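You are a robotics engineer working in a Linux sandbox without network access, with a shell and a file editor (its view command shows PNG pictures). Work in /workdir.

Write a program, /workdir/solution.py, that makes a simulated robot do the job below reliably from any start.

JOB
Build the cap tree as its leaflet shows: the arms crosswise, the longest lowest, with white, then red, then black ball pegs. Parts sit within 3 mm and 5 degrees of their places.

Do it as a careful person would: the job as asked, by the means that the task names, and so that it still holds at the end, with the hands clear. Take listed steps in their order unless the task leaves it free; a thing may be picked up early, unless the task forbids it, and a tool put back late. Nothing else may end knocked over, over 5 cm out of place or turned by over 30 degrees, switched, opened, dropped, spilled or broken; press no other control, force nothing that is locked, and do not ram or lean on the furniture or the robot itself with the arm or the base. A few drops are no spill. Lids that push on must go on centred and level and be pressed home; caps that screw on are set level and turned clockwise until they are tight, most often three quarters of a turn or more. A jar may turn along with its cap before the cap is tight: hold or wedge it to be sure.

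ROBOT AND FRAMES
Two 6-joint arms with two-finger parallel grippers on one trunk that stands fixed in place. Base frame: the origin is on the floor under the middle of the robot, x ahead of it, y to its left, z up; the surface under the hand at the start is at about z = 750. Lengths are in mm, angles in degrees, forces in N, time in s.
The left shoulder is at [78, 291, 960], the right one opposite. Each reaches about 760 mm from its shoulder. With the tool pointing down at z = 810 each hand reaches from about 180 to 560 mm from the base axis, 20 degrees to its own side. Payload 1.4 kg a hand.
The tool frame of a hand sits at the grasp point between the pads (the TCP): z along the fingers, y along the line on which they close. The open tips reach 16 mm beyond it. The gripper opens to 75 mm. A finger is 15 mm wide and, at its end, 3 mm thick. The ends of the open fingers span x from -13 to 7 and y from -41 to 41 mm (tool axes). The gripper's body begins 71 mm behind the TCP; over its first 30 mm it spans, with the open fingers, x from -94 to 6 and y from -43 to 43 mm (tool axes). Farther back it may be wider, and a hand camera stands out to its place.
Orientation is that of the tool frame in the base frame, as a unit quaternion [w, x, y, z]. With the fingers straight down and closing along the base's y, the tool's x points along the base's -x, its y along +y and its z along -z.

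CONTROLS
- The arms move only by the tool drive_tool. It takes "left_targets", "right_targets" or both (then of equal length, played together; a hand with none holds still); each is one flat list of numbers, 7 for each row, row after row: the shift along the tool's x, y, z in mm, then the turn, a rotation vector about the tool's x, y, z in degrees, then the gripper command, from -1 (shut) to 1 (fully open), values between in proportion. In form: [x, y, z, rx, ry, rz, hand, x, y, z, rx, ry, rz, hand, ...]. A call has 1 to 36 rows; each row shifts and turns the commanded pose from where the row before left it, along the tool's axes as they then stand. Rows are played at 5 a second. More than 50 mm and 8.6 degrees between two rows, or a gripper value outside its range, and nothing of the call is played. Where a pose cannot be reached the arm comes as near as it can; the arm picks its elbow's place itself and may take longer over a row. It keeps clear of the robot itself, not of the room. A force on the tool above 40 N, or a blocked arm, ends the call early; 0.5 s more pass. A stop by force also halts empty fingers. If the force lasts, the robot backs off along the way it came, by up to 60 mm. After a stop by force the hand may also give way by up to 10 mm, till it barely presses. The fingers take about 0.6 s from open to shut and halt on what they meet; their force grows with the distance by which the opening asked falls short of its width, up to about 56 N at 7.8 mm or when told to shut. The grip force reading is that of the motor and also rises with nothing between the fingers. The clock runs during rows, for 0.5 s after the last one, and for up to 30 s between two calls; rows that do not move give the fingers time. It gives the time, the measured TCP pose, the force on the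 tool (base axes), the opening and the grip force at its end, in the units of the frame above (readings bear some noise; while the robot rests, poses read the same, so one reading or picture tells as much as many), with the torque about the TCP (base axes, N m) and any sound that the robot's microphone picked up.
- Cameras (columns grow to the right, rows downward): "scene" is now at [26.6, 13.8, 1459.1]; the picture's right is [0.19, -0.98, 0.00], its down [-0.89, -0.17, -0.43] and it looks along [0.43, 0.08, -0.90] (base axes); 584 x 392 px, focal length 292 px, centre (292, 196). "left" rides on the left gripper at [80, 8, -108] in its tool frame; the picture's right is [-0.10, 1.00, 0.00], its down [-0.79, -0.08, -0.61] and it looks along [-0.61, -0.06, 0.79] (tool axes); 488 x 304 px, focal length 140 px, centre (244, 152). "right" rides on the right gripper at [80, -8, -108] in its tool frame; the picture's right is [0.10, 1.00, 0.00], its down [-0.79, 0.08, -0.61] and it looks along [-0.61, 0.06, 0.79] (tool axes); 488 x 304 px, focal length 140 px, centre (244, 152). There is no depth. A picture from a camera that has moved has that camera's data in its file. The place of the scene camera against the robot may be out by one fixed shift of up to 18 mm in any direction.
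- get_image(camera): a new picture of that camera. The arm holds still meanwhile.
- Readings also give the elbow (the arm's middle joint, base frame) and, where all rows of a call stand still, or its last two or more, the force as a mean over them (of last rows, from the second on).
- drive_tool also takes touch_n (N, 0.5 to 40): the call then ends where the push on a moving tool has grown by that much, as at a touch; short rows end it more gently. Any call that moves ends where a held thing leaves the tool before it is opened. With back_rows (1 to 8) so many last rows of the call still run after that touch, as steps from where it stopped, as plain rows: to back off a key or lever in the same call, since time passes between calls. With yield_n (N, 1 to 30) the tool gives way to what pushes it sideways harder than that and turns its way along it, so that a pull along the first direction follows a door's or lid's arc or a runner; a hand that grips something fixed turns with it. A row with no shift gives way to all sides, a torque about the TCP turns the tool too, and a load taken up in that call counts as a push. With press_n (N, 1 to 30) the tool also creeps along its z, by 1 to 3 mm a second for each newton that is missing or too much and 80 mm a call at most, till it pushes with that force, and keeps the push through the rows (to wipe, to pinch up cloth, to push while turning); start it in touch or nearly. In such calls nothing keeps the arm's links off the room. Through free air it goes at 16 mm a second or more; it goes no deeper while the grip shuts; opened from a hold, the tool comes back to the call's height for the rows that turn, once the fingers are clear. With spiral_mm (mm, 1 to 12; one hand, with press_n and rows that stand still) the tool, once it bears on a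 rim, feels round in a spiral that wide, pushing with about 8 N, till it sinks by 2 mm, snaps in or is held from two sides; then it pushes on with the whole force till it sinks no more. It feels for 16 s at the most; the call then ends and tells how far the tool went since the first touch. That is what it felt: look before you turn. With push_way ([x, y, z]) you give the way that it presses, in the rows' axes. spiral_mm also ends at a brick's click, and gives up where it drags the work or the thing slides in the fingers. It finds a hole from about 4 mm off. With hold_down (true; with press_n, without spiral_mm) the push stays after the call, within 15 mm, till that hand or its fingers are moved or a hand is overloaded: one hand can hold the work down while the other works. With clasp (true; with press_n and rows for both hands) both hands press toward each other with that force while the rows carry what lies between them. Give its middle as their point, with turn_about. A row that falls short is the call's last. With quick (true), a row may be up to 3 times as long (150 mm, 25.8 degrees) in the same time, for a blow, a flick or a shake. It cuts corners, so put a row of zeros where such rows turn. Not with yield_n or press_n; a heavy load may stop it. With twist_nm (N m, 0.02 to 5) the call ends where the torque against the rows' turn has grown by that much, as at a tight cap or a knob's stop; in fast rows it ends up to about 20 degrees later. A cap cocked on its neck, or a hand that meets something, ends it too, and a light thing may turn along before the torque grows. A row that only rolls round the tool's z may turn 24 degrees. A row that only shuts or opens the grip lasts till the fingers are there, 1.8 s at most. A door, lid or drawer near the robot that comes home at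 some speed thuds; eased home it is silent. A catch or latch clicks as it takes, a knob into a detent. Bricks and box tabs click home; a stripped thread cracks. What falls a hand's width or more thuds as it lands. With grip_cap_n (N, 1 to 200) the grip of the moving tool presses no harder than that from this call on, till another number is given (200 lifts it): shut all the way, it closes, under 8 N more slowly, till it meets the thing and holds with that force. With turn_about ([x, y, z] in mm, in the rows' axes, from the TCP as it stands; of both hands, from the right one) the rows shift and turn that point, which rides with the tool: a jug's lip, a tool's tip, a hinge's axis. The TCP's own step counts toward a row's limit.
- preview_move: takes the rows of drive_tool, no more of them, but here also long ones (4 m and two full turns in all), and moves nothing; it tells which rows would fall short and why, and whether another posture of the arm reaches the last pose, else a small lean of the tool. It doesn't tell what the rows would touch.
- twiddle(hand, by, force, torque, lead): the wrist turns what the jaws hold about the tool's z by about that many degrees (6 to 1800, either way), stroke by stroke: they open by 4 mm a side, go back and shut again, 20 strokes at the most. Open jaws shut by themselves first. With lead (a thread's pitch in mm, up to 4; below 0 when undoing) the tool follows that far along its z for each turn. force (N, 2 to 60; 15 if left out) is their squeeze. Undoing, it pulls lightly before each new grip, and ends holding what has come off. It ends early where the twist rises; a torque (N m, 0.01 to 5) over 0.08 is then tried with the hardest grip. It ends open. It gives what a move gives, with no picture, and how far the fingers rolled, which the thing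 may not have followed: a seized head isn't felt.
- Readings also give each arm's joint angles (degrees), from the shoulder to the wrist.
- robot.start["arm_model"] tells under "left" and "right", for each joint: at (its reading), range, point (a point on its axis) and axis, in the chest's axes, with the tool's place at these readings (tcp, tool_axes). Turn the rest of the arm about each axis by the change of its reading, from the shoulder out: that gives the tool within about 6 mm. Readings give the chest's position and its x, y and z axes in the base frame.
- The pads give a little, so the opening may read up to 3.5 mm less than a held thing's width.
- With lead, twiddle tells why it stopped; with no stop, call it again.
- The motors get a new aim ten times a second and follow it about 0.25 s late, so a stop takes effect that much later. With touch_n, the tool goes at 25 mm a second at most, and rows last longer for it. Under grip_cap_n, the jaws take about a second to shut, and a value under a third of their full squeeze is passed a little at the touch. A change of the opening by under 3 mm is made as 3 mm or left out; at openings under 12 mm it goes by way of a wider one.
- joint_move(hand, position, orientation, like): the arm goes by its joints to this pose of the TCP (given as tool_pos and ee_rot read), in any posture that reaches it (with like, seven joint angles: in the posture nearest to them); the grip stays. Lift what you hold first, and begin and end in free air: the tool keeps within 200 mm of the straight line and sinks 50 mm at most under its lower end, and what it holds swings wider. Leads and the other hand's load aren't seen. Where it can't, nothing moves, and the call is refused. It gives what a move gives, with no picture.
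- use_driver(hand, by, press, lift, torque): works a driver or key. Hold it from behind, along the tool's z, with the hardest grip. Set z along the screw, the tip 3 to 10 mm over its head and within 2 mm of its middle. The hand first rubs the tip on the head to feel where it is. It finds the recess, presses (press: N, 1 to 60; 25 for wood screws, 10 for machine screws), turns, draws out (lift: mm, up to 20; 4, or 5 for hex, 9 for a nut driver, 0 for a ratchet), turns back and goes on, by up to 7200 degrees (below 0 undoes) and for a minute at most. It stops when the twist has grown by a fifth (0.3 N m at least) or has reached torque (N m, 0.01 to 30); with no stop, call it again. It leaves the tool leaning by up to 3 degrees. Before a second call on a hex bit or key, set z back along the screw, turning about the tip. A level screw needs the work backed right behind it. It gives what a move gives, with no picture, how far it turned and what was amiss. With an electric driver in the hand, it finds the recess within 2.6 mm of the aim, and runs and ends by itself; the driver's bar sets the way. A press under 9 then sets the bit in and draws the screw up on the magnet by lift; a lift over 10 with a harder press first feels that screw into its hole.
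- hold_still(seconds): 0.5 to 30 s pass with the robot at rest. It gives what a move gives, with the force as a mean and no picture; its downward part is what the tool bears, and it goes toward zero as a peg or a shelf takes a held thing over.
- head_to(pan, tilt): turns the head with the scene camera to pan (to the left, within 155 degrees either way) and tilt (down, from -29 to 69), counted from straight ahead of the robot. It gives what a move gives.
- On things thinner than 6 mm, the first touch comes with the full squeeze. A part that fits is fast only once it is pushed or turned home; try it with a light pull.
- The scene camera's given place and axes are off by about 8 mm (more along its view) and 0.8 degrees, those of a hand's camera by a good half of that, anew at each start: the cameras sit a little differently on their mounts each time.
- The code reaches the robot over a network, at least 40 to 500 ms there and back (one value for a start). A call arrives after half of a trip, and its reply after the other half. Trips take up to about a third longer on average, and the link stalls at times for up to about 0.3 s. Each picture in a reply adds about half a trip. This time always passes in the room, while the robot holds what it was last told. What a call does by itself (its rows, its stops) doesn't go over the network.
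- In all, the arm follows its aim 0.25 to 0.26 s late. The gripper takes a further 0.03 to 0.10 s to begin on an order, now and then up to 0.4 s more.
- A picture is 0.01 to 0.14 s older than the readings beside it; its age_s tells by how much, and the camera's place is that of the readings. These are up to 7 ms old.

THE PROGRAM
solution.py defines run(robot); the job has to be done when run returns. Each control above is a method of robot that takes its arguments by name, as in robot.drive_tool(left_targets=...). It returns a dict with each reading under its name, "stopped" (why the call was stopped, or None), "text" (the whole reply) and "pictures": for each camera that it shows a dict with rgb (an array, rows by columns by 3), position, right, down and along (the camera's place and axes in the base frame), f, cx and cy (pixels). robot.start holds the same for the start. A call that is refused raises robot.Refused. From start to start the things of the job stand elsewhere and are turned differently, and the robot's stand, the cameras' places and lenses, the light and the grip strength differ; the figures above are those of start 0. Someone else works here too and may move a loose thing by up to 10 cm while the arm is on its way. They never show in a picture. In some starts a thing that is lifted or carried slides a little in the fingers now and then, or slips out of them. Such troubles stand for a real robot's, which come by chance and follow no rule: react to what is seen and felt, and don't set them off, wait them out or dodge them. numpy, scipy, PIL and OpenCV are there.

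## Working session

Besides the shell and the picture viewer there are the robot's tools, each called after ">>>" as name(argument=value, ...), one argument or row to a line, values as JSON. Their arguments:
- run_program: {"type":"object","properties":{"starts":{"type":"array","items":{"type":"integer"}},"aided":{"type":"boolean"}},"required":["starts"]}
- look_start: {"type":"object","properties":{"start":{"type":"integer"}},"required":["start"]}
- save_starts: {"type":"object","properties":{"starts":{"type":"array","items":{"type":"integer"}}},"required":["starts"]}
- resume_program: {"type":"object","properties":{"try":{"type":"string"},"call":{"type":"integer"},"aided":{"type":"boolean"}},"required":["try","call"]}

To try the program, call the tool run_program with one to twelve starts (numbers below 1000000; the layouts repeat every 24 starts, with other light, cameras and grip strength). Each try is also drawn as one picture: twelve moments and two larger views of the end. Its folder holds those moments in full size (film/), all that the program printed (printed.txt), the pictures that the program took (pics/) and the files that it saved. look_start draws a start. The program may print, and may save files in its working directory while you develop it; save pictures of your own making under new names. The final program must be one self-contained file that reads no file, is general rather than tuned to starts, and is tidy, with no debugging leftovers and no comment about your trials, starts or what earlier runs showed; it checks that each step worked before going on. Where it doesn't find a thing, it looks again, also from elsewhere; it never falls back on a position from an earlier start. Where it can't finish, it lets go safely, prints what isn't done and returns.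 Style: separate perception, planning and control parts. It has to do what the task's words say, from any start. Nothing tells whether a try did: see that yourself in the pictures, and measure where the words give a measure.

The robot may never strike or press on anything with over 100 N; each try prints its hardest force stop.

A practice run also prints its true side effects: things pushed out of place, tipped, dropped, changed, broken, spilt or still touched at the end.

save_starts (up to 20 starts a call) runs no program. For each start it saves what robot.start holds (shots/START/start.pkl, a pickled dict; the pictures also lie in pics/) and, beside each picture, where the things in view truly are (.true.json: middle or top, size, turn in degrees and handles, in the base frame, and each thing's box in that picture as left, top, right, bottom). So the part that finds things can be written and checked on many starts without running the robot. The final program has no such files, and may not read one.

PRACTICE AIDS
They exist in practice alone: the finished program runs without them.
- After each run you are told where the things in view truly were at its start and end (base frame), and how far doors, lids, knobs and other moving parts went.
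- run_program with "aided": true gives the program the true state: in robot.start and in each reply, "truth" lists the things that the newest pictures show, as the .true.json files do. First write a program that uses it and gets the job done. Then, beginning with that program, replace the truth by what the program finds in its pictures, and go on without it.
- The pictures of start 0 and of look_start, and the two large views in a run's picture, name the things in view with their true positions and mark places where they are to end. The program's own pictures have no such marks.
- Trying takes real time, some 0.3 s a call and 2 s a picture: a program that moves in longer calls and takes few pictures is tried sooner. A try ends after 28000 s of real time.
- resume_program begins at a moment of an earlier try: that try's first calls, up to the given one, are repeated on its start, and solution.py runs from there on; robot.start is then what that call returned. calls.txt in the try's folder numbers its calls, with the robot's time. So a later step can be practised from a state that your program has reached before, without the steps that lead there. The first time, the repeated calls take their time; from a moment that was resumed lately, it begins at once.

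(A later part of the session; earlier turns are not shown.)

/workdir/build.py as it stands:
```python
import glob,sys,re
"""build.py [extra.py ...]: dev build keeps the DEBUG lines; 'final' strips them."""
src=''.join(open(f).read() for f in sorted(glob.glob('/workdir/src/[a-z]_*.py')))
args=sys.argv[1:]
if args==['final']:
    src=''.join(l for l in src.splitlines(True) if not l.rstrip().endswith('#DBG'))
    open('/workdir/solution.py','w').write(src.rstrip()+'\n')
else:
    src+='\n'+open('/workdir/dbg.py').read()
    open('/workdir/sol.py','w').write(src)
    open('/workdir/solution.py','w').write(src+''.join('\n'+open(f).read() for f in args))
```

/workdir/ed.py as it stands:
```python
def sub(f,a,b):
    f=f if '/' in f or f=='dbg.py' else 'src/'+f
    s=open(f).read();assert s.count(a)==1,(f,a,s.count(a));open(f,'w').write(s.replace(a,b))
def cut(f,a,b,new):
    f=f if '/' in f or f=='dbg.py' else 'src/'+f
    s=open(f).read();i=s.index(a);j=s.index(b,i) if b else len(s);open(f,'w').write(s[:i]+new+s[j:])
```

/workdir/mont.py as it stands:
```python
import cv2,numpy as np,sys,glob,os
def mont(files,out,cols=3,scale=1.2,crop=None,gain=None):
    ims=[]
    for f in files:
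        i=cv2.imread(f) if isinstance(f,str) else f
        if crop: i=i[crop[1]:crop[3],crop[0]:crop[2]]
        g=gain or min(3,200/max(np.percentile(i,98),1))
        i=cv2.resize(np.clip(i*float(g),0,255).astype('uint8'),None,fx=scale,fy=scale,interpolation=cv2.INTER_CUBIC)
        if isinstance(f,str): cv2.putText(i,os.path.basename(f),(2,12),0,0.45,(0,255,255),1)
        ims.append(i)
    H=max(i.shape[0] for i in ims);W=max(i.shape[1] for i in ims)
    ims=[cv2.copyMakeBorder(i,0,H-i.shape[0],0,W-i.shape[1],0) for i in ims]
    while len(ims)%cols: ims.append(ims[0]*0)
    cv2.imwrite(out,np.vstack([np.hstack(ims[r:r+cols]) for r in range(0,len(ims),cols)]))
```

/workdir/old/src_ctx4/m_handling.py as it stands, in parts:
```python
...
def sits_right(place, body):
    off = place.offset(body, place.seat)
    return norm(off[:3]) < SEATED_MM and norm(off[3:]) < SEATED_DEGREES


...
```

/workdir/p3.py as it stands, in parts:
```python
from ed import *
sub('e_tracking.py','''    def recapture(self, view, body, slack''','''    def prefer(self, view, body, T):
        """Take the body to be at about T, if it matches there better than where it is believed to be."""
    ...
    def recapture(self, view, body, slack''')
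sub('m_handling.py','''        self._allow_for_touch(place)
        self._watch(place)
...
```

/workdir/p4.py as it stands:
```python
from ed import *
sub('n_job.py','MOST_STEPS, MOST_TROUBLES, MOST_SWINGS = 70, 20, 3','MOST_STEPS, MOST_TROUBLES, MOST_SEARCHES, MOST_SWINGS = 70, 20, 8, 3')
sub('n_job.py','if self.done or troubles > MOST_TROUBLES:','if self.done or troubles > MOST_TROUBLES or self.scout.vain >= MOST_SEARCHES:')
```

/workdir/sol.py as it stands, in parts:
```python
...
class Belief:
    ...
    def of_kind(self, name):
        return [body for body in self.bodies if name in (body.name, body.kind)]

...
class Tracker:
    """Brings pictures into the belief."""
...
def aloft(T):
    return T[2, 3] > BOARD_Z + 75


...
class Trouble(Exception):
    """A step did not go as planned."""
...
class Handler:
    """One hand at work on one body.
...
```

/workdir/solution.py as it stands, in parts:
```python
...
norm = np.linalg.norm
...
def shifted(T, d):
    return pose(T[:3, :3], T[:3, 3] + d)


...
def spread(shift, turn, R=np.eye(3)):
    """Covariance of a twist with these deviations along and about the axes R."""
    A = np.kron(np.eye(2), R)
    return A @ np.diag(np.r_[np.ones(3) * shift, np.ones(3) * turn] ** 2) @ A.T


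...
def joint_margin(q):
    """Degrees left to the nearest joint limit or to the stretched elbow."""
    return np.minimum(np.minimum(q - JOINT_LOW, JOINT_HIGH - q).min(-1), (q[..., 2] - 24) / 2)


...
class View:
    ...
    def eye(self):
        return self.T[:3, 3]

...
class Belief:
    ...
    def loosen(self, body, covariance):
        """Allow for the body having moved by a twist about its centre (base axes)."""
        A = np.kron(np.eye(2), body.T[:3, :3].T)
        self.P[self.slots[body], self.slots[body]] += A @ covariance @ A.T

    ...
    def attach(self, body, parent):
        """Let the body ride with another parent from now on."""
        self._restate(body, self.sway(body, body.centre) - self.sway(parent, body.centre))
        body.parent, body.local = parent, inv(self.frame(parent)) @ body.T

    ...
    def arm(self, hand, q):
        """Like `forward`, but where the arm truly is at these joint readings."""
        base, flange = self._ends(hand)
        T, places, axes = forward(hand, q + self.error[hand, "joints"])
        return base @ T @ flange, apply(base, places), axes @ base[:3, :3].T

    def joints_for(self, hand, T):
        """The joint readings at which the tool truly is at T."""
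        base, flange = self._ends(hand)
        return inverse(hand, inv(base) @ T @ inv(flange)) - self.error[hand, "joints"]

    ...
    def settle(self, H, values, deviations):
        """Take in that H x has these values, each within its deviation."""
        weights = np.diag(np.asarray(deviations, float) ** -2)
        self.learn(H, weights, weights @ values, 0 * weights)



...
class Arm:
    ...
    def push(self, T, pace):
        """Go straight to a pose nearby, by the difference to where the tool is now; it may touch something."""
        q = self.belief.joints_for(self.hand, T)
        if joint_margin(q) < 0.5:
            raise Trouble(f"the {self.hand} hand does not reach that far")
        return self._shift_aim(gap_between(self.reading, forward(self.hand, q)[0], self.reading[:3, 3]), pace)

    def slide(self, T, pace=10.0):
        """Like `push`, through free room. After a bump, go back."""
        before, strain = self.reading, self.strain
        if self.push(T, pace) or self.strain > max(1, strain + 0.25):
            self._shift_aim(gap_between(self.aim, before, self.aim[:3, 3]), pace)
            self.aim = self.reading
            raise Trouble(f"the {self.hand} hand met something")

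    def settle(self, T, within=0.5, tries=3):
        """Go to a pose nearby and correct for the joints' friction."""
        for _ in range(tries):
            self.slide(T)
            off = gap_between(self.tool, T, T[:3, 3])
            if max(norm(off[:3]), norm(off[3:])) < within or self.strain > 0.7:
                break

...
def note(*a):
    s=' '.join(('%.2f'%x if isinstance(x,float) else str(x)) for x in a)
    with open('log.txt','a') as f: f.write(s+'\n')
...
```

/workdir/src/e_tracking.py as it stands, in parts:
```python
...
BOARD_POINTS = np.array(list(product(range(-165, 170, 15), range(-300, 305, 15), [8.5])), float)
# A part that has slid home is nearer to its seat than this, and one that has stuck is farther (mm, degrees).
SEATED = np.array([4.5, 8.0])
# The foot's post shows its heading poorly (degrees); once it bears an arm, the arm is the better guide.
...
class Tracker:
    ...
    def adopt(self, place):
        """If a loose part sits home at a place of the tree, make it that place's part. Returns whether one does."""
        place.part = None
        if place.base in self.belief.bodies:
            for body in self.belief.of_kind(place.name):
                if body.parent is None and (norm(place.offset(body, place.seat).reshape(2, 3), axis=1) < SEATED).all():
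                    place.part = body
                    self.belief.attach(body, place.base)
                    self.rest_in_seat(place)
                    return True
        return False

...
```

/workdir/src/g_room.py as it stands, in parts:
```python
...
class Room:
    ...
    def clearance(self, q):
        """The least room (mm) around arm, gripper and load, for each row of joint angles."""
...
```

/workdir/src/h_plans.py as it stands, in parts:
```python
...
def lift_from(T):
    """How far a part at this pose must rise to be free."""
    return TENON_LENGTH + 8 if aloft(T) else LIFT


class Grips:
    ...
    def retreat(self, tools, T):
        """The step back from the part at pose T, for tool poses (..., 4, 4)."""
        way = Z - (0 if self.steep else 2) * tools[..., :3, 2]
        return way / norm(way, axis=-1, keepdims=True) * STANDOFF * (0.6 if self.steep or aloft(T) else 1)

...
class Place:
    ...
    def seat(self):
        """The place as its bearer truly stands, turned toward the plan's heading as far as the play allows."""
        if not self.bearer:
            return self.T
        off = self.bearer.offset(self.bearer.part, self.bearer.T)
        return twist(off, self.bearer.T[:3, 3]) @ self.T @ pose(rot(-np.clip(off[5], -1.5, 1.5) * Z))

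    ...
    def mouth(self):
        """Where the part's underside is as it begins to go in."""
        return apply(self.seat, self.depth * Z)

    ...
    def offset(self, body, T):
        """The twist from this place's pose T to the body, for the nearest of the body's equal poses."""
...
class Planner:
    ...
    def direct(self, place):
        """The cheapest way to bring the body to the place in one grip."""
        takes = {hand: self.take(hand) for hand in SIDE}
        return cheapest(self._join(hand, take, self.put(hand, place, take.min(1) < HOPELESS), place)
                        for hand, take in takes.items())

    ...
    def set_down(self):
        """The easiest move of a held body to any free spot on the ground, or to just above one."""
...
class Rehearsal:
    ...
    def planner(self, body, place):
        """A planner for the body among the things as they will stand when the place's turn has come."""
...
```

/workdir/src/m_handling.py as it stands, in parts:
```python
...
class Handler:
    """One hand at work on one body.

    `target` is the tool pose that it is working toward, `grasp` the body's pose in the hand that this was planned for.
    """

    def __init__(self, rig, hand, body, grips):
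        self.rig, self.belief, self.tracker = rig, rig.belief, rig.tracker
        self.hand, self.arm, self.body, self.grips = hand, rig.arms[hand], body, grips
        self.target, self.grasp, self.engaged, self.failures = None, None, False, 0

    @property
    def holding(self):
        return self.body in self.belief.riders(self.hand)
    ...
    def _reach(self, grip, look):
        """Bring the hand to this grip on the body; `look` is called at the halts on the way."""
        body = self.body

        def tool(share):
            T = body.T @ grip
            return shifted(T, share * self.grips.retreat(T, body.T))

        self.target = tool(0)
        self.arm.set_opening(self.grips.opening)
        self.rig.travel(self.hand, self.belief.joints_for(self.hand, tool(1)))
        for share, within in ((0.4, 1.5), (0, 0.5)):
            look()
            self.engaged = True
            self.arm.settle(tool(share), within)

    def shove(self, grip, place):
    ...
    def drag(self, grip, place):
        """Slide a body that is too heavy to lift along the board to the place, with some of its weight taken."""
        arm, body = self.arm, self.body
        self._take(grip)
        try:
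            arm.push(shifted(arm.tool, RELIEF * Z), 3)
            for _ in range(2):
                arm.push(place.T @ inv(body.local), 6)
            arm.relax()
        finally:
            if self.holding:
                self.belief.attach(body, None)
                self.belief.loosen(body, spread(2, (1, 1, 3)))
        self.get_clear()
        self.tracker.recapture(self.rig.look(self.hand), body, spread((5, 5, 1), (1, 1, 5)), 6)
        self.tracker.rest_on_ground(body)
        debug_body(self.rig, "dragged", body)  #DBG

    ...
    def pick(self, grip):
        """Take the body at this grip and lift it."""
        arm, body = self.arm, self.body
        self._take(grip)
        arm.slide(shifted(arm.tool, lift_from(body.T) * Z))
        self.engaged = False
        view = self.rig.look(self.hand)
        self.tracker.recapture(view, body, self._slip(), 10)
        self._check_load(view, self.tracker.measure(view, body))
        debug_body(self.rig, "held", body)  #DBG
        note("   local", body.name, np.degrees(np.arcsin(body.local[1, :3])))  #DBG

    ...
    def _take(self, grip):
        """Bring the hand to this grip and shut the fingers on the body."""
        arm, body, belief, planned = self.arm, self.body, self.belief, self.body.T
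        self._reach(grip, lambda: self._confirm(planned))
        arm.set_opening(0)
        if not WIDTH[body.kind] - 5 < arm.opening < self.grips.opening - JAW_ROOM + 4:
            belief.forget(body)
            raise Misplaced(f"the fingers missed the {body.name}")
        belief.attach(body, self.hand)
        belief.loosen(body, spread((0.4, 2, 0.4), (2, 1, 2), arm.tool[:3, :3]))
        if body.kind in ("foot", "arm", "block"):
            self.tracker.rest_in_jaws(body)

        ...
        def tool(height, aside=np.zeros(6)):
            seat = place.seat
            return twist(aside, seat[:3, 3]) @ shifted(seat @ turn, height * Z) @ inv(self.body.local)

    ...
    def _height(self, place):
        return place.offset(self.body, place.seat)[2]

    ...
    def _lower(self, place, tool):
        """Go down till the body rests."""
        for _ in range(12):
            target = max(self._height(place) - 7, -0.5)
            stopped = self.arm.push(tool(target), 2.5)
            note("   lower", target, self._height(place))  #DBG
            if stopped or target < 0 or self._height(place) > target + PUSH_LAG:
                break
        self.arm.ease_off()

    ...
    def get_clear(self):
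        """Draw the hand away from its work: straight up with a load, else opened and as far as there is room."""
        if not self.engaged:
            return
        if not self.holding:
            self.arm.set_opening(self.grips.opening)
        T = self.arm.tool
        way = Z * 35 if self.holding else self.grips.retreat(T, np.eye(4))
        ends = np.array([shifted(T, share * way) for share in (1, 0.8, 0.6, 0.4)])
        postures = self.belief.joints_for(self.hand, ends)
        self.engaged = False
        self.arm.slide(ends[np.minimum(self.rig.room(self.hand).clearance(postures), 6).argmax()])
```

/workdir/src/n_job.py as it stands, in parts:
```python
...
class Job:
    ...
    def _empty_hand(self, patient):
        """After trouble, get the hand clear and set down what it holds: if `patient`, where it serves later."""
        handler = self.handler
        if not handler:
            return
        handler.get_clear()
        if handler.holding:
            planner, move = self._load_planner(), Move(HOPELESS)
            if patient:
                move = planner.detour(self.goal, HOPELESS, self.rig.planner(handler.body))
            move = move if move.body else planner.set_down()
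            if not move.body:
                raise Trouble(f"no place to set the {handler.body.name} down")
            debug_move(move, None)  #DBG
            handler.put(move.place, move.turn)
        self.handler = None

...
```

```bash
cd /workdir && cat > e1.py <<'EOF'
from ed import *
sub('e_tracking.py','''# A part that has slid home is nearer to its seat than this, and one that has stuck is farther (mm, degrees).
SEATED = np.array([4.5, 8.0])''','''# A part that has slid home looks nearer to its seat than this: sideways, in height (mm) and in angle (degrees).
SEATED = np.array([8.0, 4.5, 8.0])''')
sub('e_tracking.py','''                if body.parent is None and (norm(place.offset(body, place.seat).reshape(2, 3), axis=1) < SEATED).all():
''','''                off = place.offset(body, place.seat)
                if body.parent is None and ([norm(off[:2]), abs(off[2]), norm(off[3:])] < SEATED).all():
''')
sub('m_handling.py','''    `target` is the tool pose that it is working toward, `grasp` the body's pose in the hand that this was planned for.
''','''    `target` is the tool pose that it is working toward, `grasp` the body's pose in the hand that this was planned for.
    Below the level `bed` the body is on its support or in its seat.
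''')
sub('m_handling.py','''        self.target, self.grasp, self.engaged, self.failures = None, None, False, 0
''','''        self.target, self.grasp, self.bed, self.engaged, self.failures = None, None, 0.0, False, 0
''')
sub('m_handling.py','''            if self.holding:
                self.belief.attach(body, None)
                self.belief.loosen(body, spread(2, (1, 1, 3)))
        self.get_clear()
''','''            self._give_up()
        self.get_clear()
''')
sub('m_handling.py','''        arm.slide(shifted(arm.tool, lift_from(body.T) * Z))
        self.engaged = False
        view''','''        self._withdraw(shifted(arm.tool, lift_from(body.T) * Z))
        view''')
sub('m_handling.py','''        belief.attach(body, self.hand)
''','''        self.bed = body.T[2, 3] + 6
        belief.attach(body, self.hand)
''')
sub('m_handling.py','''        self.engaged = True
        self.arm.settle(tool(place.depth + 11), 2)
''','''        self.engaged, self.bed = True, place.mouth[2]
        self.arm.settle(tool(place.depth + 11), 2)
''')
cut('m_handling.py','''        """Go down till the body rests."""''','''            note("   lower"''','''        """Go down till the body rests. After the first steps its seat leads it, and is not pushed aside."""
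        for step in range(12):
            target = max(self._height(place) - 7, -0.5)
            T = tool(target)
            if step >= 2:
                T[:2, 3] = self.arm.tool[:2, 3]
            stopped = self.arm.push(T, 2.5)
''')
cut('m_handling.py','''        T = self.arm.tool
        way = Z * 35''',None,'''        T = self.arm.tool
        way = Z * max(35, self.bed + 12 - self.body.T[2, 3]) if self.holding else self.grips.retreat(T, np.eye(4))
        ends = np.array([shifted(T, share * way) for share in (1, 0.8, 0.6, 0.4)])
        postures = self.belief.joints_for(self.hand, ends)
        room = np.minimum(self.rig.room(self.hand).clearance(postures), 6)
        self._withdraw(ends[np.where(joint_margin(postures) > 0.5, room, -np.inf).argmax()])

    def _withdraw(self, T):
        """Go straight to T. A held body that does not come free is left where it is."""
        self.engaged = False
        try:
            self.arm.slide(T)
        except Trouble:
            if self.holding and self.body.T[2, 3] < self.bed:
                self._give_up()
            raise

    def _give_up(self):
        """Count the body as standing by itself, so that the hand opens before it goes away."""
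        self.engaged = True
        if self.holding:
            self.belief.attach(self.body, None)
            self.belief.loosen(self.body, spread(2, (1, 1, 3)))


''')
sub('n_job.py','''            move = move if move.body else planner.set_down()
''','''            move = move if move.body else planner.set_down()
            if not move.body and self.goal is next((place for place in self.places if not place.part), None):
                move = planner.direct(self.goal)
''')
EOF
python3 e1.py && python3 build.py && python3 lint.py solution.py | head; sed -n 345,450p src/h_plans.py; grep -n "def route" -A42 src/g_room.py
```

```text
attr? room.min 1666
attr? room.argmax 2588
attr? (share * place).sum 668
        return best

    def shove(self):
        """The best push along an arm's length, to where a grip reaches it."""
        body, board, moves = self.body, self.rooms["left"].board, []
        pusher = Planner(self.belief, self.space, self.others, body, pushing_grips(body.name))
        for k, turn in enumerate(self.turns):
            for length in range(30, 101, 10):
                T = body.T @ pose(p=length * turn[:3, 0])
                skin, stop = apply(T, body.shape.skin), Place(body.name, board, inv(board.T) @ T)
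                room = min(self.rooms["left"].distance(skin).min(), board.distance(skin + 5 * Z).min() + 4)
                if room < 4 or apply(inv(board.T), skin)[:, 0].min() < -200:
                    break
                for hand in SIDE:
                    cost = (pusher.take(hand) + pusher.take(hand, T))[:, k] + pusher.grips.hold + length / 50
                    if cost.min() < HOPELESS:
                        grip = turn @ pusher.grips.poses[cost.argmin()]
                        total = cost.min() + self.least_take(T) + 2 * DETOUR_COST
                        moves.append(Move(total, body, hand, grip, pusher.grips, stop))
        return cheapest(moves)

    def bring(self, place):
        """The next move toward the place: all the way, or to a stop if that gives a better grip."""
        direct = self.direct(place)
        best = cheapest([direct, self.fetch(place, direct.cost - 1)])
        if self.body.kind == "arm" and best.cost > 11:
            best = cheapest([best, self.shove(), self.rough.direct(place)])
        return best


def cheapest(moves):
    moves = [move for move in moves if move.body and move.cost < HOPELESS]
    return min(moves, key=lambda move: move.cost, default=Move(HOPELESS))


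class Rehearsal:
    """The rest of the build thought through: which part goes where, and which must be fetched early."""

    def __init__(self, belief, space, places):
        self.belief, self.space, self.places = belief, space, [place for place in places if not place.part]
        self.bodies = [places[0].support if body.kind == "foot" else body for body in belief.bodies]
        self.parts, self.early, self.costs = {}, [], {}
        for name in sorted({place.name for place in self.places}, key=lambda name: (name != "block", name)):
            self._assign(name)
        for place in self.places:
            if self.costs[place] > DETOUR_COST + 3 and self.early:
                self.costs[place] = min(self.costs[place], self._rate(self.parts[place], place)[0])
        self.cost = sum(self.costs.values())

    def planner(self, body, place):
        """A planner for the body among the things as they will stand when the place's turn has come."""
        done = self.places[:self.places.index(place)]
        staying = {"board", "foot"} | {p.name for p in self.places if p not in done and p is not place}
        gone = [self.parts.get(p) for p in done] + self.early
        bodies = [b for b in self.bodies if b not in gone and (b.parent or b.name in staying)]
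        ghosts = [Body(p.name, p.T) for p in done]
        for ghost in ghosts:
            ghost.parent = place.support
        return Planner(self.belief, self.space, bodies + ghosts, body)

    def _rate(self, body, place):
        """The cost of bringing the body to the place in its turn, and whether to fetch it early for that."""
        then = self.planner(body, place)
        takes, puts = [then.take(hand) for hand in SIDE], [then.put(hand, place) for hand in SIDE]
        by_stop = DETOUR_COST + 1 + np.min(puts)
        cost = min(HOPELESS, *((take.min(1) + put.min(1)).min() for take, put in zip(takes, puts)))
        if cost > by_stop:
            cost = min(cost, by_stop + then.least_take())
        if cost > by_stop + 1.5:
            now = Planner(self.belief, self.space, [b for b in self.bodies if b not in self.early], body)
            early = by_stop + 1 + now.least_take()
            if early < cost:
                return early, True
        return cost, False

    def _assign(self, name):
        places = [place for place in self.places if place.name == name]
        parts = [body for body in self.belief.of_kind(name) if body.parent is None]
        rated = {(body, place): self._rate(body, place) for body in parts for place in places}
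        pairings = [list(zip(order, places)) for order in permutations(parts)]
        for body, place in min(pairings, key=lambda pairs: sum(rated[pair][0] for pair in pairs)):
            self.parts[place], self.costs[place] = body, rated[body, place][0]
            self.early += [body] * rated[body, place][1]


def plan_tree(belief, space, foot):
    """The easier of the two ways round in which the tree can stand on this foot."""
    return min((Rehearsal(belief, space, tree_places(foot, heading)) for heading in (0, 90)), key=lambda r: r.cost)


def better_stand(belief, space, plan):
    """A short move of a far foot toward the robot that makes the plan much easier, if there is one."""
    foot, board = plan.places[0].support, belief.of_kind("board")[0]
    planner, best, least = Planner(belief, space, belief.bodies, foot), Move(HOPELESS), plan.cost - FOOT_GAIN
    for yaw in (0, FOOT_TURN, -FOOT_TURN):
        T = shifted(turned(foot.T, yaw, foot.centre), -FOOT_SHIFT * X)
        skin = apply(T, foot.shape.skin)
        room = min(planner.rooms["left"].distance(skin).min(), board.distance(skin + 10 * Z).min())
        if foot.centre[0] > FAR_FOOT and room > 6:
            move = planner.direct(Place(foot.name, board, inv(board.T) @ T))
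            cost = move.cost + plan_tree(belief, space, Body(foot.name, T)).cost
            if move.body and cost < least:
                best, least = move, cost
    return best
122:    def route(self, start, goal):
123-        """Joint angles along a free way between two postures, or None."""
124-        ways = (self._route(start, goal, want, seed) for seed, want in enumerate((22, 18, 13, 9)))
125-        return next((way for way in ways if way is not None), None)
126-
127-    def _route(self, start, goal, want, seed):
128-        ends = np.array([start, goal])
129-        at_ends = np.minimum(self.clearance(ends) - 2, want)
130-
131-        def need(q):
132-            away = norm((q[:, None] - ends) * JOINT_REACH, axis=-1)
133-            return np.minimum((at_ends + np.maximum(away - 10, 0) * want / 220).min(1), want)
134-
135-        def stretch(a, b):
136-            return np.linspace(a, b, int(norm((b - a) * JOINT_REACH) / 14) + 2)
137-
138-        def snag(a, b):
139-            """A posture on the straight way between two that has too little room, or None."""
140-            q = stretch(a, b)
141-            for part in (q[::5], q):
142-                spare = self.clearance(part) - need(part)
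143-                if spare.min() < 0:
144-                    return part[spare.argmin()]
145-            return None
146-
147-        if snag(start, goal) is None:
148-            return stretch(start, goal)
149-        nodes = self._waypoints(ends, np.random.default_rng(seed), seed > 0)
150-        nodes = np.vstack([ends, nodes[self.clearance(nodes) >= need(nodes)]])
151-        length = norm((nodes[:, None] - nodes) * JOINT_REACH, axis=-1)
152-        cost, free = length ** 1.2 + 30, np.zeros(length.shape, bool)
153-        for _ in range(700):
154-            before = dijkstra(cost, indices=0, return_predecessors=True)[1]
155-            if before[1] < 0:
156-                break
157-            way = [1]
158-            while way[-1]:
159-                way.append(before[way[-1]])
160-            for a, b in zip(way, way[1:]):
161-                tight = None if free[a, b] else snag(nodes[a], nodes[b])
162-                if tight is not None:
163-                    # Other ways that pass this posture closely are less likely to be free.
164-                    away = norm((nodes - tight) * JOINT_REACH, axis=-1)
```

```bash
cd /workdir && cat > e2.py <<'EOF'
from ed import *
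sub('m_handling.py','''        self._withdraw(shifted(arm.tool, lift_from(body.T) * Z))
''','''        self._withdraw(shifted(arm.tool, lift_from(body.T) * Z))
        self.engaged = False
''')
sub('m_handling.py','''left where it is."""
        self.engaged = False
''','''left where it is."""
''')
sub('m_handling.py','''        self._withdraw(ends[np.where(''','''        self.engaged = False
        self._withdraw(ends[np.where(''')
EOF
python3 e2.py
cat > x_force.py <<'EOF'
MOST_STEPS = 9
_F = dict(adopt=3, lift=1, enter=0)
_adopt = Tracker.adopt
def adopt(self, place):
    if place.name == "long arm" and any(aloft(b.T) for b in self.belief.of_kind("long arm")) and _F['adopt'] > 0:
        _F['adopt'] -= 1
        note("FORCED no adopt")
        return False
    return _adopt(self, place)
Tracker.adopt = adopt
_wd = Handler._withdraw
def _withdraw(self, T):
    if self.holding and aloft(self.body.T) and self.body.name == "long arm" and _F['lift'] > 0:
        _F['lift'] -= 1
        _F['enter'] = 1
        note("FORCED lift trouble")
        s = self.arm.slide
        def bad(T, pace=10.0):
            self.arm.slide = s
            raise Trouble("forced: met something")
        self.arm.slide = bad
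    return _wd(self, T)
Handler._withdraw = _withdraw
_en = Handler._enter
def _enter(self, place, tool):
    a = _en(self, place, tool)
    if _F['enter'] > 0:
        _F['enter'] -= 1
        raise Trouble("forced: sticks")
    return a
Handler._enter = _enter
EOF
python3 build.py x_force.py && python3 lint.py sol.py | head -5
```

```text
attr? room.min 1666
attr? room.argmax 2589
attr? (share * place).sum 668
```

>>> run_program(
  starts=[103],
  aided=true,
)

```text
start 103: the program ran to its end; ended at 472 s after 264 calls; force stops 0; side effects: none; picture: runs/032_start103/film.png
truly, at the start (base frame, mm): tree foot middle [486.0, 59.0, 819.0], turned -61.0 degrees; long arm middle [515.0, 280.0, 765.0], turned 0.0 degrees; ball peg middle [471.0, -207.0, 788.0], turned -93.0 degrees; ball peg middle [549.0, -251.0, 780.0], turned 62.0 degrees; trunk block middle [689.0, -54.0, 810.0], turned -148.0 degrees; medium arm middle [515.0, 345.0, 765.0], turned 0.0 degrees; ball peg middle [534.0, -95.0, 790.0], turned -90.0 degrees; ball peg middle [409.0, -206.0, 788.0], turned -76.0 degrees; trunk block middle [640.0, -130.0, 810.0], turned -90.0 degrees; short arm middle [515.0, 215.0, 765.0], turned 0.0 degrees; ball peg middle [534.0, -170.0, 790.0], turned -90.0 degrees; ball peg middle [347.0, -251.0, 780.0], turned 121.0 degrees; tree top middle [646.0, -223.0, 796.0], turned -2.0 degrees; cap tree board middle [515.0, 70.0, 761.0], turned -90.0 degrees; lint roller roll middle [622.0, -557.0, 776.0], turned to 0.0 degrees (shut 0.0, open 360.0); cap brush middle [609.0, -378.0, 766.0], turned -62.0 degrees
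truly, at the end (base frame, mm): tree foot middle [485.0, 56.0, 819.0], turned -57.0 degrees; long arm middle [485.0, 56.0, 855.0], turned 35.0 degrees; ball peg middle [629.0, 96.0, 774.0], turned -110.0 degrees; ball peg middle [549.0, -251.0, 780.0], turned 62.0 degrees; trunk block middle [689.0, -54.0, 810.0], turned -148.0 degrees; medium arm middle [515.0, 345.0, 765.0], turned 0.0 degrees; ball peg middle [534.0, -95.0, 790.0], turned -90.0 degrees; ball peg middle [409.0, -206.0, 788.0], turned -76.0 degrees; trunk block middle [485.0, 56.0, 914.0], turned -56.0 degrees; short arm middle [515.0, 215.0, 765.0], turned 0.0 degrees; ball peg middle [534.0, -170.0, 790.0], turned -90.0 degrees; ball peg middle [347.0, -251.0, 780.0], turned 121.0 degrees; tree top middle [646.0, -223.0, 796.0], turned -2.0 degrees; cap brush middle [609.0, -378.0, 766.0], turned -62.0 degrees
truly, parts that move: lint roller roll turns from 0 (shut) to 360 (open) degrees: 0 at the start, 0 to 0 on the way, 0 at the end
Trouble: the long arm does not sit right.
Trouble: forced: met something.
Trouble: forced: sticks.
Trouble: the white peg does not sit right.
Not done: white peg, white peg, medium arm, block, red peg, red peg, short arm, top, black peg, black peg.
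pics 65 t 622
```

```bash
cd /workdir && grep -n -E "MOVE|TROUBLE|FORCED|MISS" runs/032_start103/log.txt | cut -c1-160; awk '/MOVE white/{f=1} f' runs/032_start103/log.txt | cut -c1-190 | grep -v -E "lengthwise|in hand" | awk '/held white/{f=1} f' | head -90
```

```text
41:MOVE long arm [512.6 277.7 765. ] left cost 0.5 direct griptilt 29 op 51 z [ 50.   1. -87.] [ 43.  25. -87.]
108:MISS long arm 0 0 0
165:FORCED no adopt
166:TROUBLE the long arm does not sit right
167:FORCED no adopt
169:MOVE long arm [486.4  51.3 853.2] right cost 1.0 direct griptilt 35 op 51 z [ 49.  31. -81.] [ 49.  31. -82.]
188:FORCED lift trouble
189:TROUBLE forced: met something
192:FORCED no adopt
194:MOVE long arm [485.6  51.6 853.7] left cost 3.8 direct griptilt 10 op 51 z [ 14.  11. -98.] [ 15.   9. -98.]
251:TROUBLE forced: sticks
253:MOVE long arm [484.2  49.1 917.2] left cost 5.3 stop [483.5  49.8 848.6] t0 griptilt 9 op 51 z [ 16.  10. -98.] [ 15.   9. -98.]
316:MOVE block [ 639.9 -139.3  800.3] right cost 2.0 direct griptilt 50 op 51 z [ 76.   1. -64.] [ 64.  42. -64.]
387:MOVE white peg [ 468.  -217.7  800.2] left cost 2.5 direct griptilt 51 op 55 z [ 62. -47. -63.] [ 54. -57. -62.]
435:TROUBLE slid
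480:MISS white peg 0 0 0
533:TROUBLE the white peg does not sit right
   held white peg [ 464.9 -217.2  820. ] tilt 2 err [-0.1 -0.6  0.4  0.  -1.1]
   local white peg [-39.7 -47.7 -12.3]
play left 30 {} lag [ 0.9  1.3 -0.2 -0.   0.  -0.4] F [2.1 0.5 0.2] gap 36.30 False
look 51 left t502 reg 0.73 bb:82/94 la:91/96 bb:76/99 bb:86/97 tt:65/95 wp:78/96 rp:83/86 bp:85/70
   recapture white peg here 10.3 0.70 best 12.2 0.74 c0.80 [-1.2  0.2  0.   0.3 -0.9 -0.1] False
   watch white peg off [ 0.7  0.7 59.1 -0.7 -0.3 -0. ] bt 0.2 true 0 relerr [ 0.3  1.4  1.1  0.  -1.6]
   recapture foot here 72.0 0.82 best 72.1 0.82 c0.38 [-0.2  0.2 -0.   0.1  0.1 -0.1] False
play left 4 {} lag [ 1.9  0.7  0.3 -0.1 -0.5 -0.4] F [-0.3 -0.2  1.2] gap 36.30 False
look 52 left t505 reg 0.79 bb:82/99 la:88/96 ff:74/98 bb:89/98 bb:84/93 tt:66/92 wp:41/94 bp:85/72
   recapture white peg here 10.3 0.70 best 11.6 0.72 c0.76 [ -3.7   2.4  -0.6   7.7  13.4 -32. ] False
   watch white peg off [-0.3  0.9 24.2 -0.3  0.1  0. ] bt 0.4 true 0 relerr [-0.4  1.2  1.   0.1 -1.1]
play left 1 {} lag [ 1.6 -0.   0.5  0.1 -0.4 -0.2] F [0.7 0.6 0.2] gap 36.30 False
play left 1 {} lag [ 1.6 -0.6  1.4  0.3 -0.4  0.1] F [-2.3 -0.1 -0.4] gap 36.30 False
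play left 1 {} lag [ 1.4  0.1  2.   0.3 -0.4 -0. ] F [-2.   0.9 -1.3] gap 36.30 False
look 53 left t510 reg 0.79 bb:81/90 la:83/95 ff:71/98 bb:89/99 bb:86/87 tt:67/89 wp:68/95 bp:88/68
   recapture white peg here 10.3 0.69 best 15.5 0.78 c0.77 [ -3.6   2.7  -0.6   7.4  13.5 -30.4] False
   watch white peg off [ 0.1 -0.5 16.3 -0.1 -0.1 -0. ] bt 0.5 true 0 relerr [-0.2  0.8  1.1  0.1 -2.1]
play left 1 {} lag [ 1.1  0.8  0.7 -0.  -0.4 -0.2] F [ 3.   0.  -0.6] gap 36.30 False
play left 1 {} lag [ 1.6  0.7  2.   0.1 -0.3 -0.1] F [-1.6  0.2  0.1] gap 36.30 False
play left 1 {} lag [ 0.8  0.6  0.5  0.1 -0.1  0. ] F [-2.1 -0.3 -0.5] gap 36.30 False
play left 1 {} lag [ 1.4  0.5  1.1  0.3 -0.   0.2] F [ 0.8 -0.2 -0.2] gap 36.30 False
   ready white peg off [-1.2  0.6 15.4 -0.1 -0.1 -0. ] bt 0.5 true 0 relerr [-0.4  2.8  0.2  0.1 -2.1]
play left 4 {} lag [ 1.8  0.4  0.5 -0.1 -0.2 -0. ] F [-3.7  1.1  0.1] gap 36.30 False
   probe white peg off [-1.2  0.9  7.6  0.3  0.2  0. ] bt 0.5 true 0 relerr [-0.3  0.9  0.4  0.1 -1.6]
look 54 left t519 reg 0.78 bb:81/92 la:85/91 ff:77/98 bb:88/99 bb:85/86 tt:71/91
   recapture white peg here 6.3 0.65 best 15.8 0.79 c0.74 [ -4.8   3.2  -0.6   9.3  11.4 -14. ] True
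   watch white peg off [-13.1  11.9   9.7  11.2   9.6  -0. ] bt 0.5 true 0 relerr [-7.2  6.2  0.7  0.6 12.7]
TROUBLE slid
play left 4 {} lag [ 2.   0.6  2.8 -0.2 -0.4  0.1] F [ 1.5 -0.7 -1.2] gap 36.30 False
play left 6 {} lag [ 1.6  1.   2.1 -0.2 -0.5  0. ] F [ 4.3  0.9 -0.9] gap 36.30 False
look 55 left t525 reg 0.84 bb:70/22 la:94/97 bb:90/99 bb:90/96 tt:70/92 wp:40/83 bp:87/73
   recapture white peg here 15.6 0.76 best 15.7 0.76 c0.79 [ 0.3 -0.3  0.3  0.3 -0.  -0.1] False
   watch white peg off [-1.8 -1.2 55.3  0.2  0.6  0. ] bt 0.5 true 0 relerr [ -6.5   8.   -0.9   0.7 -12.4]
   recapture foot here 82.6 0.90 best 82.7 0.90 c1.00 [-0.   0.  -0.1  0.1 -0.   0.2] False
play left 4 {} lag [ 2.6  0.3  1.4  0.  -0.7 -0. ] F [ 3.9 -0.6 -0.4] gap 36.30 False
play left 1 {} lag [ 2.6  1.3  0.6  0.1 -0.5  0.1] F [-1.9  0.6  0.2] gap 36.30 False
look 56 left t530 reg 0.74 bb:70/58 la:77/94 ff:81/99 bb:88/99 bb:76/96 tt:85/78 rp:86/70
   recapture white peg here 17.4 0.79 best 17.6 0.79 c0.80 [ 0.5 -0.4  0.4  0.5 -0.1 -0. ] False
   watch white peg off [ 1.  -0.8 25.   0.1  0.1 -0. ] bt 0.3 true 0 relerr [ -6.    8.6  -2.2   0.9 -13.9]
play left 1 {} lag [ 2.3  0.6  0.7  0.1 -0.3 -0.1] F [ 2.6 -0.5 -1.1] gap 36.30 False
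play left 1 {} lag [ 1.8  0.4  0.2 -0.2 -0.2 -0.1] F [-1.5 -0.6  0.2] gap 36.30 False
look 57 left t534 reg 0.77 bb:70/58 la:79/95 ff:79/99 bb:87/99 bb:86/94 rp:88/78
   recapture white peg here 16.9 0.78 best 17.2 0.78 c0.81 [ 0.7 -0.5  0.4  0.1  0.2  0. ] False
   watch white peg off [ 0.3 -0.1 17.7  0.2 -0.1 -0. ] bt 0.3 true 0 relerr [ -6.8   8.3  -1.7   1.  -14.2]
play left 1 {} lag [ 1.1  0.7  0.5 -0.1 -0.2 -0.1] F [ 1.3 -0.5 -0.9] gap 36.30 False
play left 1 {} lag [ 1.   0.5  1.2 -0.  -0.2 -0.1] F [ 0.3  0.7 -0.3] gap 36.30 False
play left 1 {} lag [ 0.9 -0.1  1.8 -0.1 -0.3 -0.2] F [ 0.7 -0.2 -0.3] gap 36.30 False
play left 1 {} lag [ 0.9  0.1  2.  -0.  -0.3 -0.2] F [ 0.2 -0.4 -0.6] gap 36.30 False
   ready white peg off [-0.6  0.6 15.8 -0.   0.   0. ] bt 0.3 true 0 relerr [ -6.7   9.1  -1.6   1.  -14. ]
play left 4 {} lag [ 0.4  0.9  0.6  0.1 -0.2 -0.2] F [0.6 0.  1.6] gap 36.30 False
   probe white peg off [ 0.  -0.1  8.4 -0.1 -0.1  0. ] bt 0.3 true 1 relerr [ -7.1   8.5  -2.9   1.  -14. ]
look 58 left t543 reg 0.62 bb:76/59 la:74/97 ff:79/98 bb:84/99 bb:82/92 tt:69/79 rp:84/86
   recapture white peg here 17.8 0.83 best 18.0 0.83 c0.74 [ 0.4 -0.4  0.3  0.4  0.1 -0.1] False
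   watch white peg off [-0.3  1.  11.5  0.9 -0.9  0. ] bt 1.5 true 1 relerr [ -7.7   9.5  -2.6   1.6 -15.2]
   prefer 41.9 0.75 / 40.3 0.75 [-0.3  0.4  0.3 -0.2 -0.  -0.3]
   touch white peg off [-0.3  1.  11.5  0.9 -0.9  0. ] bt 1.5 true 1 relerr [ -7.7   9.5  -2.6   1.6 -15.2]
play left 10 {} lag [ 0.2 -0.   1.7  0.1 -0.2 -0.1] F [ 2.2 -0.5 -0.2] gap 36.30 False
   wiggle
play left 1 {} lag [ 0.6  1.1  1.6 -0.   0.  -0.1] F [ 2.   0.  -0.3] gap 36.30 False
play left 1 {} lag [ 0.3  0.8  0.8 -0.1 -0.1 -0.1] F [ 4.  -0.5 -0.1] gap 36.30 False
play left 1 {} lag [ 0.5  0.6  0.6 -0.1 -0.3 -0. ] F [ 0.4 -0.3  0.3] gap 36.30 False
   probe white peg off [-1.5  2.2  9.7  1.1 -0.4 -0. ] bt 1.5 true 2 relerr [ -8.6   9.5  -1.3   1.6 -13. ]
look 59 left t557 reg 0.68 bb:76/57 la:75/97 ff:73/98 bb:82/99 bb:85/91 rp:90/84
   recapture white peg here 18.2 0.83 best 18.4 0.84 c0.72 [ 0.5 -0.4  0.4  0.2  0.2 -0. ] False
   watch white peg off [-0.8  1.8 11.6  1.5 -1.3 -0. ] bt 2.3 true 2 relerr [ -8.1   9.1  -1.6   1.8 -13.9]
   prefer 45.7 0.76 / 46.4 0.77 [-0.2 -0.   0.2 -0.   0.  -0.1]
   touch white peg off [-0.7  1.9 11.5  1.5 -1.3 -0. ] bt 2.4 true 2 relerr [ -7.9   9.2  -1.8   1.8 -13.9]
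MISS white peg 0 0 0
   rim white peg off [-0.7  1.9 11.5  1.5 -1.3 -0. ] bt 2.4 true 2 relerr [ -7.9   9.2  -1.8   1.8 -13.9]
play left 3 {} lag [ 1.1  0.2  3.6 -0.2 -0.5  0. ] F [-0.9  0.5 -1.1] gap 36.30 False
play left 1 {} lag [ 0.8 -0.5  2.7 -0.3 -0.4 -0.1] F [ 1.7  0.3 -1.1] gap 36.30 False
play left 1 {} lag [ 1.3 -0.5  1.2 -0.2 -0.3 -0.2] F [-1.3 -0.2 -0.4] gap 36.30 False
play left 1 {} lag [ 1.8 -0.6  1.1 -0.2 -0.3 -0.2] F [-1.3  0.3 -0.2] gap 36.30 False
look 60 left t565 reg 0.74 bb:72/55 la:80/95 ff:81/99 bb:86/99 bb:85/94 rp:91/71
   recapture white peg here 17.0 0.78 best 17.2 0.78 c0.78 [ 0.7 -0.4  0.4  0.1  0.3 -0. ] False
   watch white peg off [ 0.1  1.8 18.5  0.2 -0.  -0. ] bt 0.4 true 0 relerr [ -7.    9.3  -2.    2.  -14.1]
play left 1 {} lag [ 0.3 -0.8  1.2 -0.4 -0.3 -0.3] F [ 0.8 -0.7  0.8] gap 36.30 False
play left 1 {} lag [ 0.3 -1.   1.9 -0.2 -0.3 -0.1] F [-3.3  0.7  0.9] gap 36.30 False
play left 1 {} lag [ 0.5 -0.8  2.5  0.  -0.2  0.3] F [-0.7  0.2  0.3] gap 36.30 False
play left 1 {} lag [ 0.9 -0.1  2.4  0.1 -0.3  0.1] F [ 0.7  0.3 -1.7] gap 36.30 False
   ready white peg off [-1.1 -0.1 16.  -0.   0.1 -0. ] bt 0.4 true 0 relerr [ -8.1   9.5  -1.5   2.  -14.9]
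play left 4 {} lag [ 0.3 -0.5  0.1  0.2 -0.3 -0.2] F [2.5 0.1 0.5] gap 36.30 False
play left 1 {} lag [ 0.1 -0.8  0.3 -0.1 -0.4 -0. ] F [-2.2  0.4  0.6] gap 36.30 False
   probe white peg off [-0.5  1.3  6.9  0.3  0.1 -0. ] bt 0.4 true 2 relerr [ -7.5  10.7  -1.6   2.  -12.1]
look 61 left t576 reg 0.59 bb:79/61 la:75/95 ff:76/99 bb:84/99 bb:83/95 rp:88/86
   recapture white peg here 18.3 0.83 best 18.6 0.84 c0.78 [ 0.6 -0.4  0.4  0.2  0.1  0. ] False
   watch white peg off [-0.2  0.6 11.5  1.3 -1.4  0. ] bt 2.1 true 2 relerr [ -7.5   9.9  -1.1   2.3 -13.9]
   prefer 44.6 0.76 / 43.6 0.76 [ 0.   0.   0.2 -0.1  0.  -0. ]
   touch white peg off [-0.2  0.6 11.5  1.3 -1.4  0. ] bt 2.1 true 2 relerr [ -7.5   9.9  -1.1   2.3 -13.9]
play left 10 {} lag [-0.6 -0.   0.3 -0.3 -0.  -0.1] F [ 2.8 -0.2  0.4] gap 36.30 False
```

```bash
cd /workdir && ls runs/032_start103/pics/*left.png | tail -16 | xargs -n1 basename | tr '\n' ' '; python3 -c "
from mont import mont
import glob
R='runs/032_start103/'
o=[R+'o%03d_left.jpg'%n for n in (50,51,53,54,55,57)]
mont(o,'m1.png',3,1.5,crop=(330,130,650,400))
"; sed -n 1,200p src/c_vision.py | grep -v "^$" | sed -n 95,200p
```

```text
232_left.png 234_left.png 236_left.png 241_left.png 247_left.png 250_left.png 253_left.png 256_left.png 263_left.png 268_left.png 273_left.png 281_left.png 286_left.png 290_left.png 293_left.png 298_left.png         rows, columns = self.free.shape
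        uv = np.stack(np.meshgrid(np.arange(columns // 4) * 4 + 1.5, np.arange(rows // 4) * 4 + 1.5), -1)
        depths = self.sample(uv, self.depth_map(unless, 17)).reshape(-1, 1)
        ends = self.eye + np.where(depths > 0, depths, 2000) * self.ray(uv).reshape(-1, 3)
        hidden = shape.blocks(ends, self.eye, -margin)
        self.free[cv2.resize(np.uint8(hidden).reshape(uv.shape[:2]), (columns, rows)) > 0] = 0
    def mask_spheres(self, centres, radii):
        uv, depth = self.project(centres)
        for p, d, r in zip(uv, depth, radii):
            if d > r and np.abs(p).max() < 3000:
                stretch = np.hypot(1, norm(p - self.middle) / self.f)
                cv2.circle(self.free, (int(p[0]), int(p[1])), int(self.f * r / d * stretch + 2), 0, -1)
    def sees(self, points, blockers=()):
        """Which points lie in the free part of the picture with none of the (shape, pose) before them."""
        uv, depth = self.project(points)
        ok = (depth > 15) & (uv > 3).all(1) & (uv < np.array(self.free.shape[::-1]) - 4).all(1)
        ok[ok] = self.free[uv[ok, 1].round().astype(int), uv[ok, 0].round().astype(int)] > 0
        for shape, T in blockers:
            d, c = points[ok] - self.eye, apply(T, shape.centre) - self.eye
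            t = np.clip(d @ c / np.maximum((d * d).sum(1), 1e-9), 0, 1)
            near = np.flatnonzero(ok)[norm(d * t[:, None] - c, axis=1) < shape.radius]
            if len(near):
                back = inv(T)
                ok[near] = ~shape.blocks(apply(back, points[near]), apply(back, self.eye))
        return ok
    def outline(self, things, blockers=()):
        """The visible pieces of the outlines of (shape, pose) things."""
        ends = [[apply(T, p) for p in shape.outline(apply(inv(T), self.eye), 6 / self.f)] for shape, T in things]
        a, b = np.vstack([e[0] for e in ends]), np.vstack([e[1] for e in ends])
        ok = self.sees((a + b) / 2, list(things) + list(blockers))
        return a[ok], b[ok]
class Edges:
    """Pieces of a model's outline laid over a picture, and the picture's edges beside each."""
    def __init__(self, view, starts, ends):
        along = view.project(ends)[0] - view.project(starts)[0]
        length = norm(along, axis=1)
        ok = (length > 1) & (length < 40)
        self.view, self.points, self.along = view, ((starts + ends) / 2)[ok], along[ok]
        self.uv = view.project(self.points)[0]
        self.normal = (along[:, ::-1] * [-1, 1] / np.maximum(length, 1e-9)[:, None])[ok]
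        self.weight = np.minimum(length[ok] / 6, 1)
    def jacobian(self, pivot):
        """Pixels that each piece moves along its normal for a twist about the pivot."""
        R = self.view.T[:3, :3]
        q = (self.points - self.view.eye) @ R
        g = np.c_[self.normal, -(self.normal * q[:, :2]).sum(1) / q[:, 2]] * self.view.f / q[:, 2:] @ R.T
        return np.c_[g, np.radians(np.cross(self.points - pivot, g))]
    def contrast(self, reach):
        """Offsets along the normals, and there the slope of the colour and its weight by brightness."""
        offsets = np.arange(-reach - 1.5, reach + 1.6, 0.5)
        grid = (self.uv[:, None, None] + np.linspace(-0.4, 0.4, 5)[:, None, None] * self.along[:, None, None]
                + offsets[:, None] * self.normal[:, None, None])
        inside = np.clip(grid, 0, np.array(self.view.free.shape[::-1]) - 1)
        light = self.view.sample(inside, self.view.light).mean(1)
        colour = 130 * light ** (1 / GAMMA)
        def slope(values):
            step = values[:, 4:] - values[:, :-4]
            grey = step.mean(2, keepdims=True)
            return np.sqrt(grey[..., 0] ** 2 + 3 * ((step - grey) ** 2).mean(2))
        return offsets[2:-2], slope(light), slope(colour) * 2 / np.sqrt(colour[:, 2:-2].mean(2) + 20)
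    def peaks(self, reach, keep):
        """Offsets and strengths (0 to 1) of the strongest edges beside each piece."""
        offsets, slope, contrast = self.contrast(reach)
        left, middle, right = slope[:, :-2], slope[:, 1:-1], slope[:, 2:]
        strength = np.where((middle > left) & (middle >= right), contrast[:, 1:-1], 0)
        place = offsets[1:-1] + (strength > 0) * 0.25 * (left - right) / np.minimum(left - 2 * middle + right, -1e-9)
        best = np.argsort(-strength, 1)[:, :keep]
        strength = np.take_along_axis(strength, best, 1) ** 2
        return np.take_along_axis(place, best, 1), strength / (strength + 1)
class Fit:
    """The motion that lays an outline onto the edges in some views, within a prior covariance.
    `outline(view, motion)` gives the visible pieces after that motion. The result is `motion` and
    its `twist` about the pivot, the views' `information` on it, and `quality`, the matched share.
    """
```

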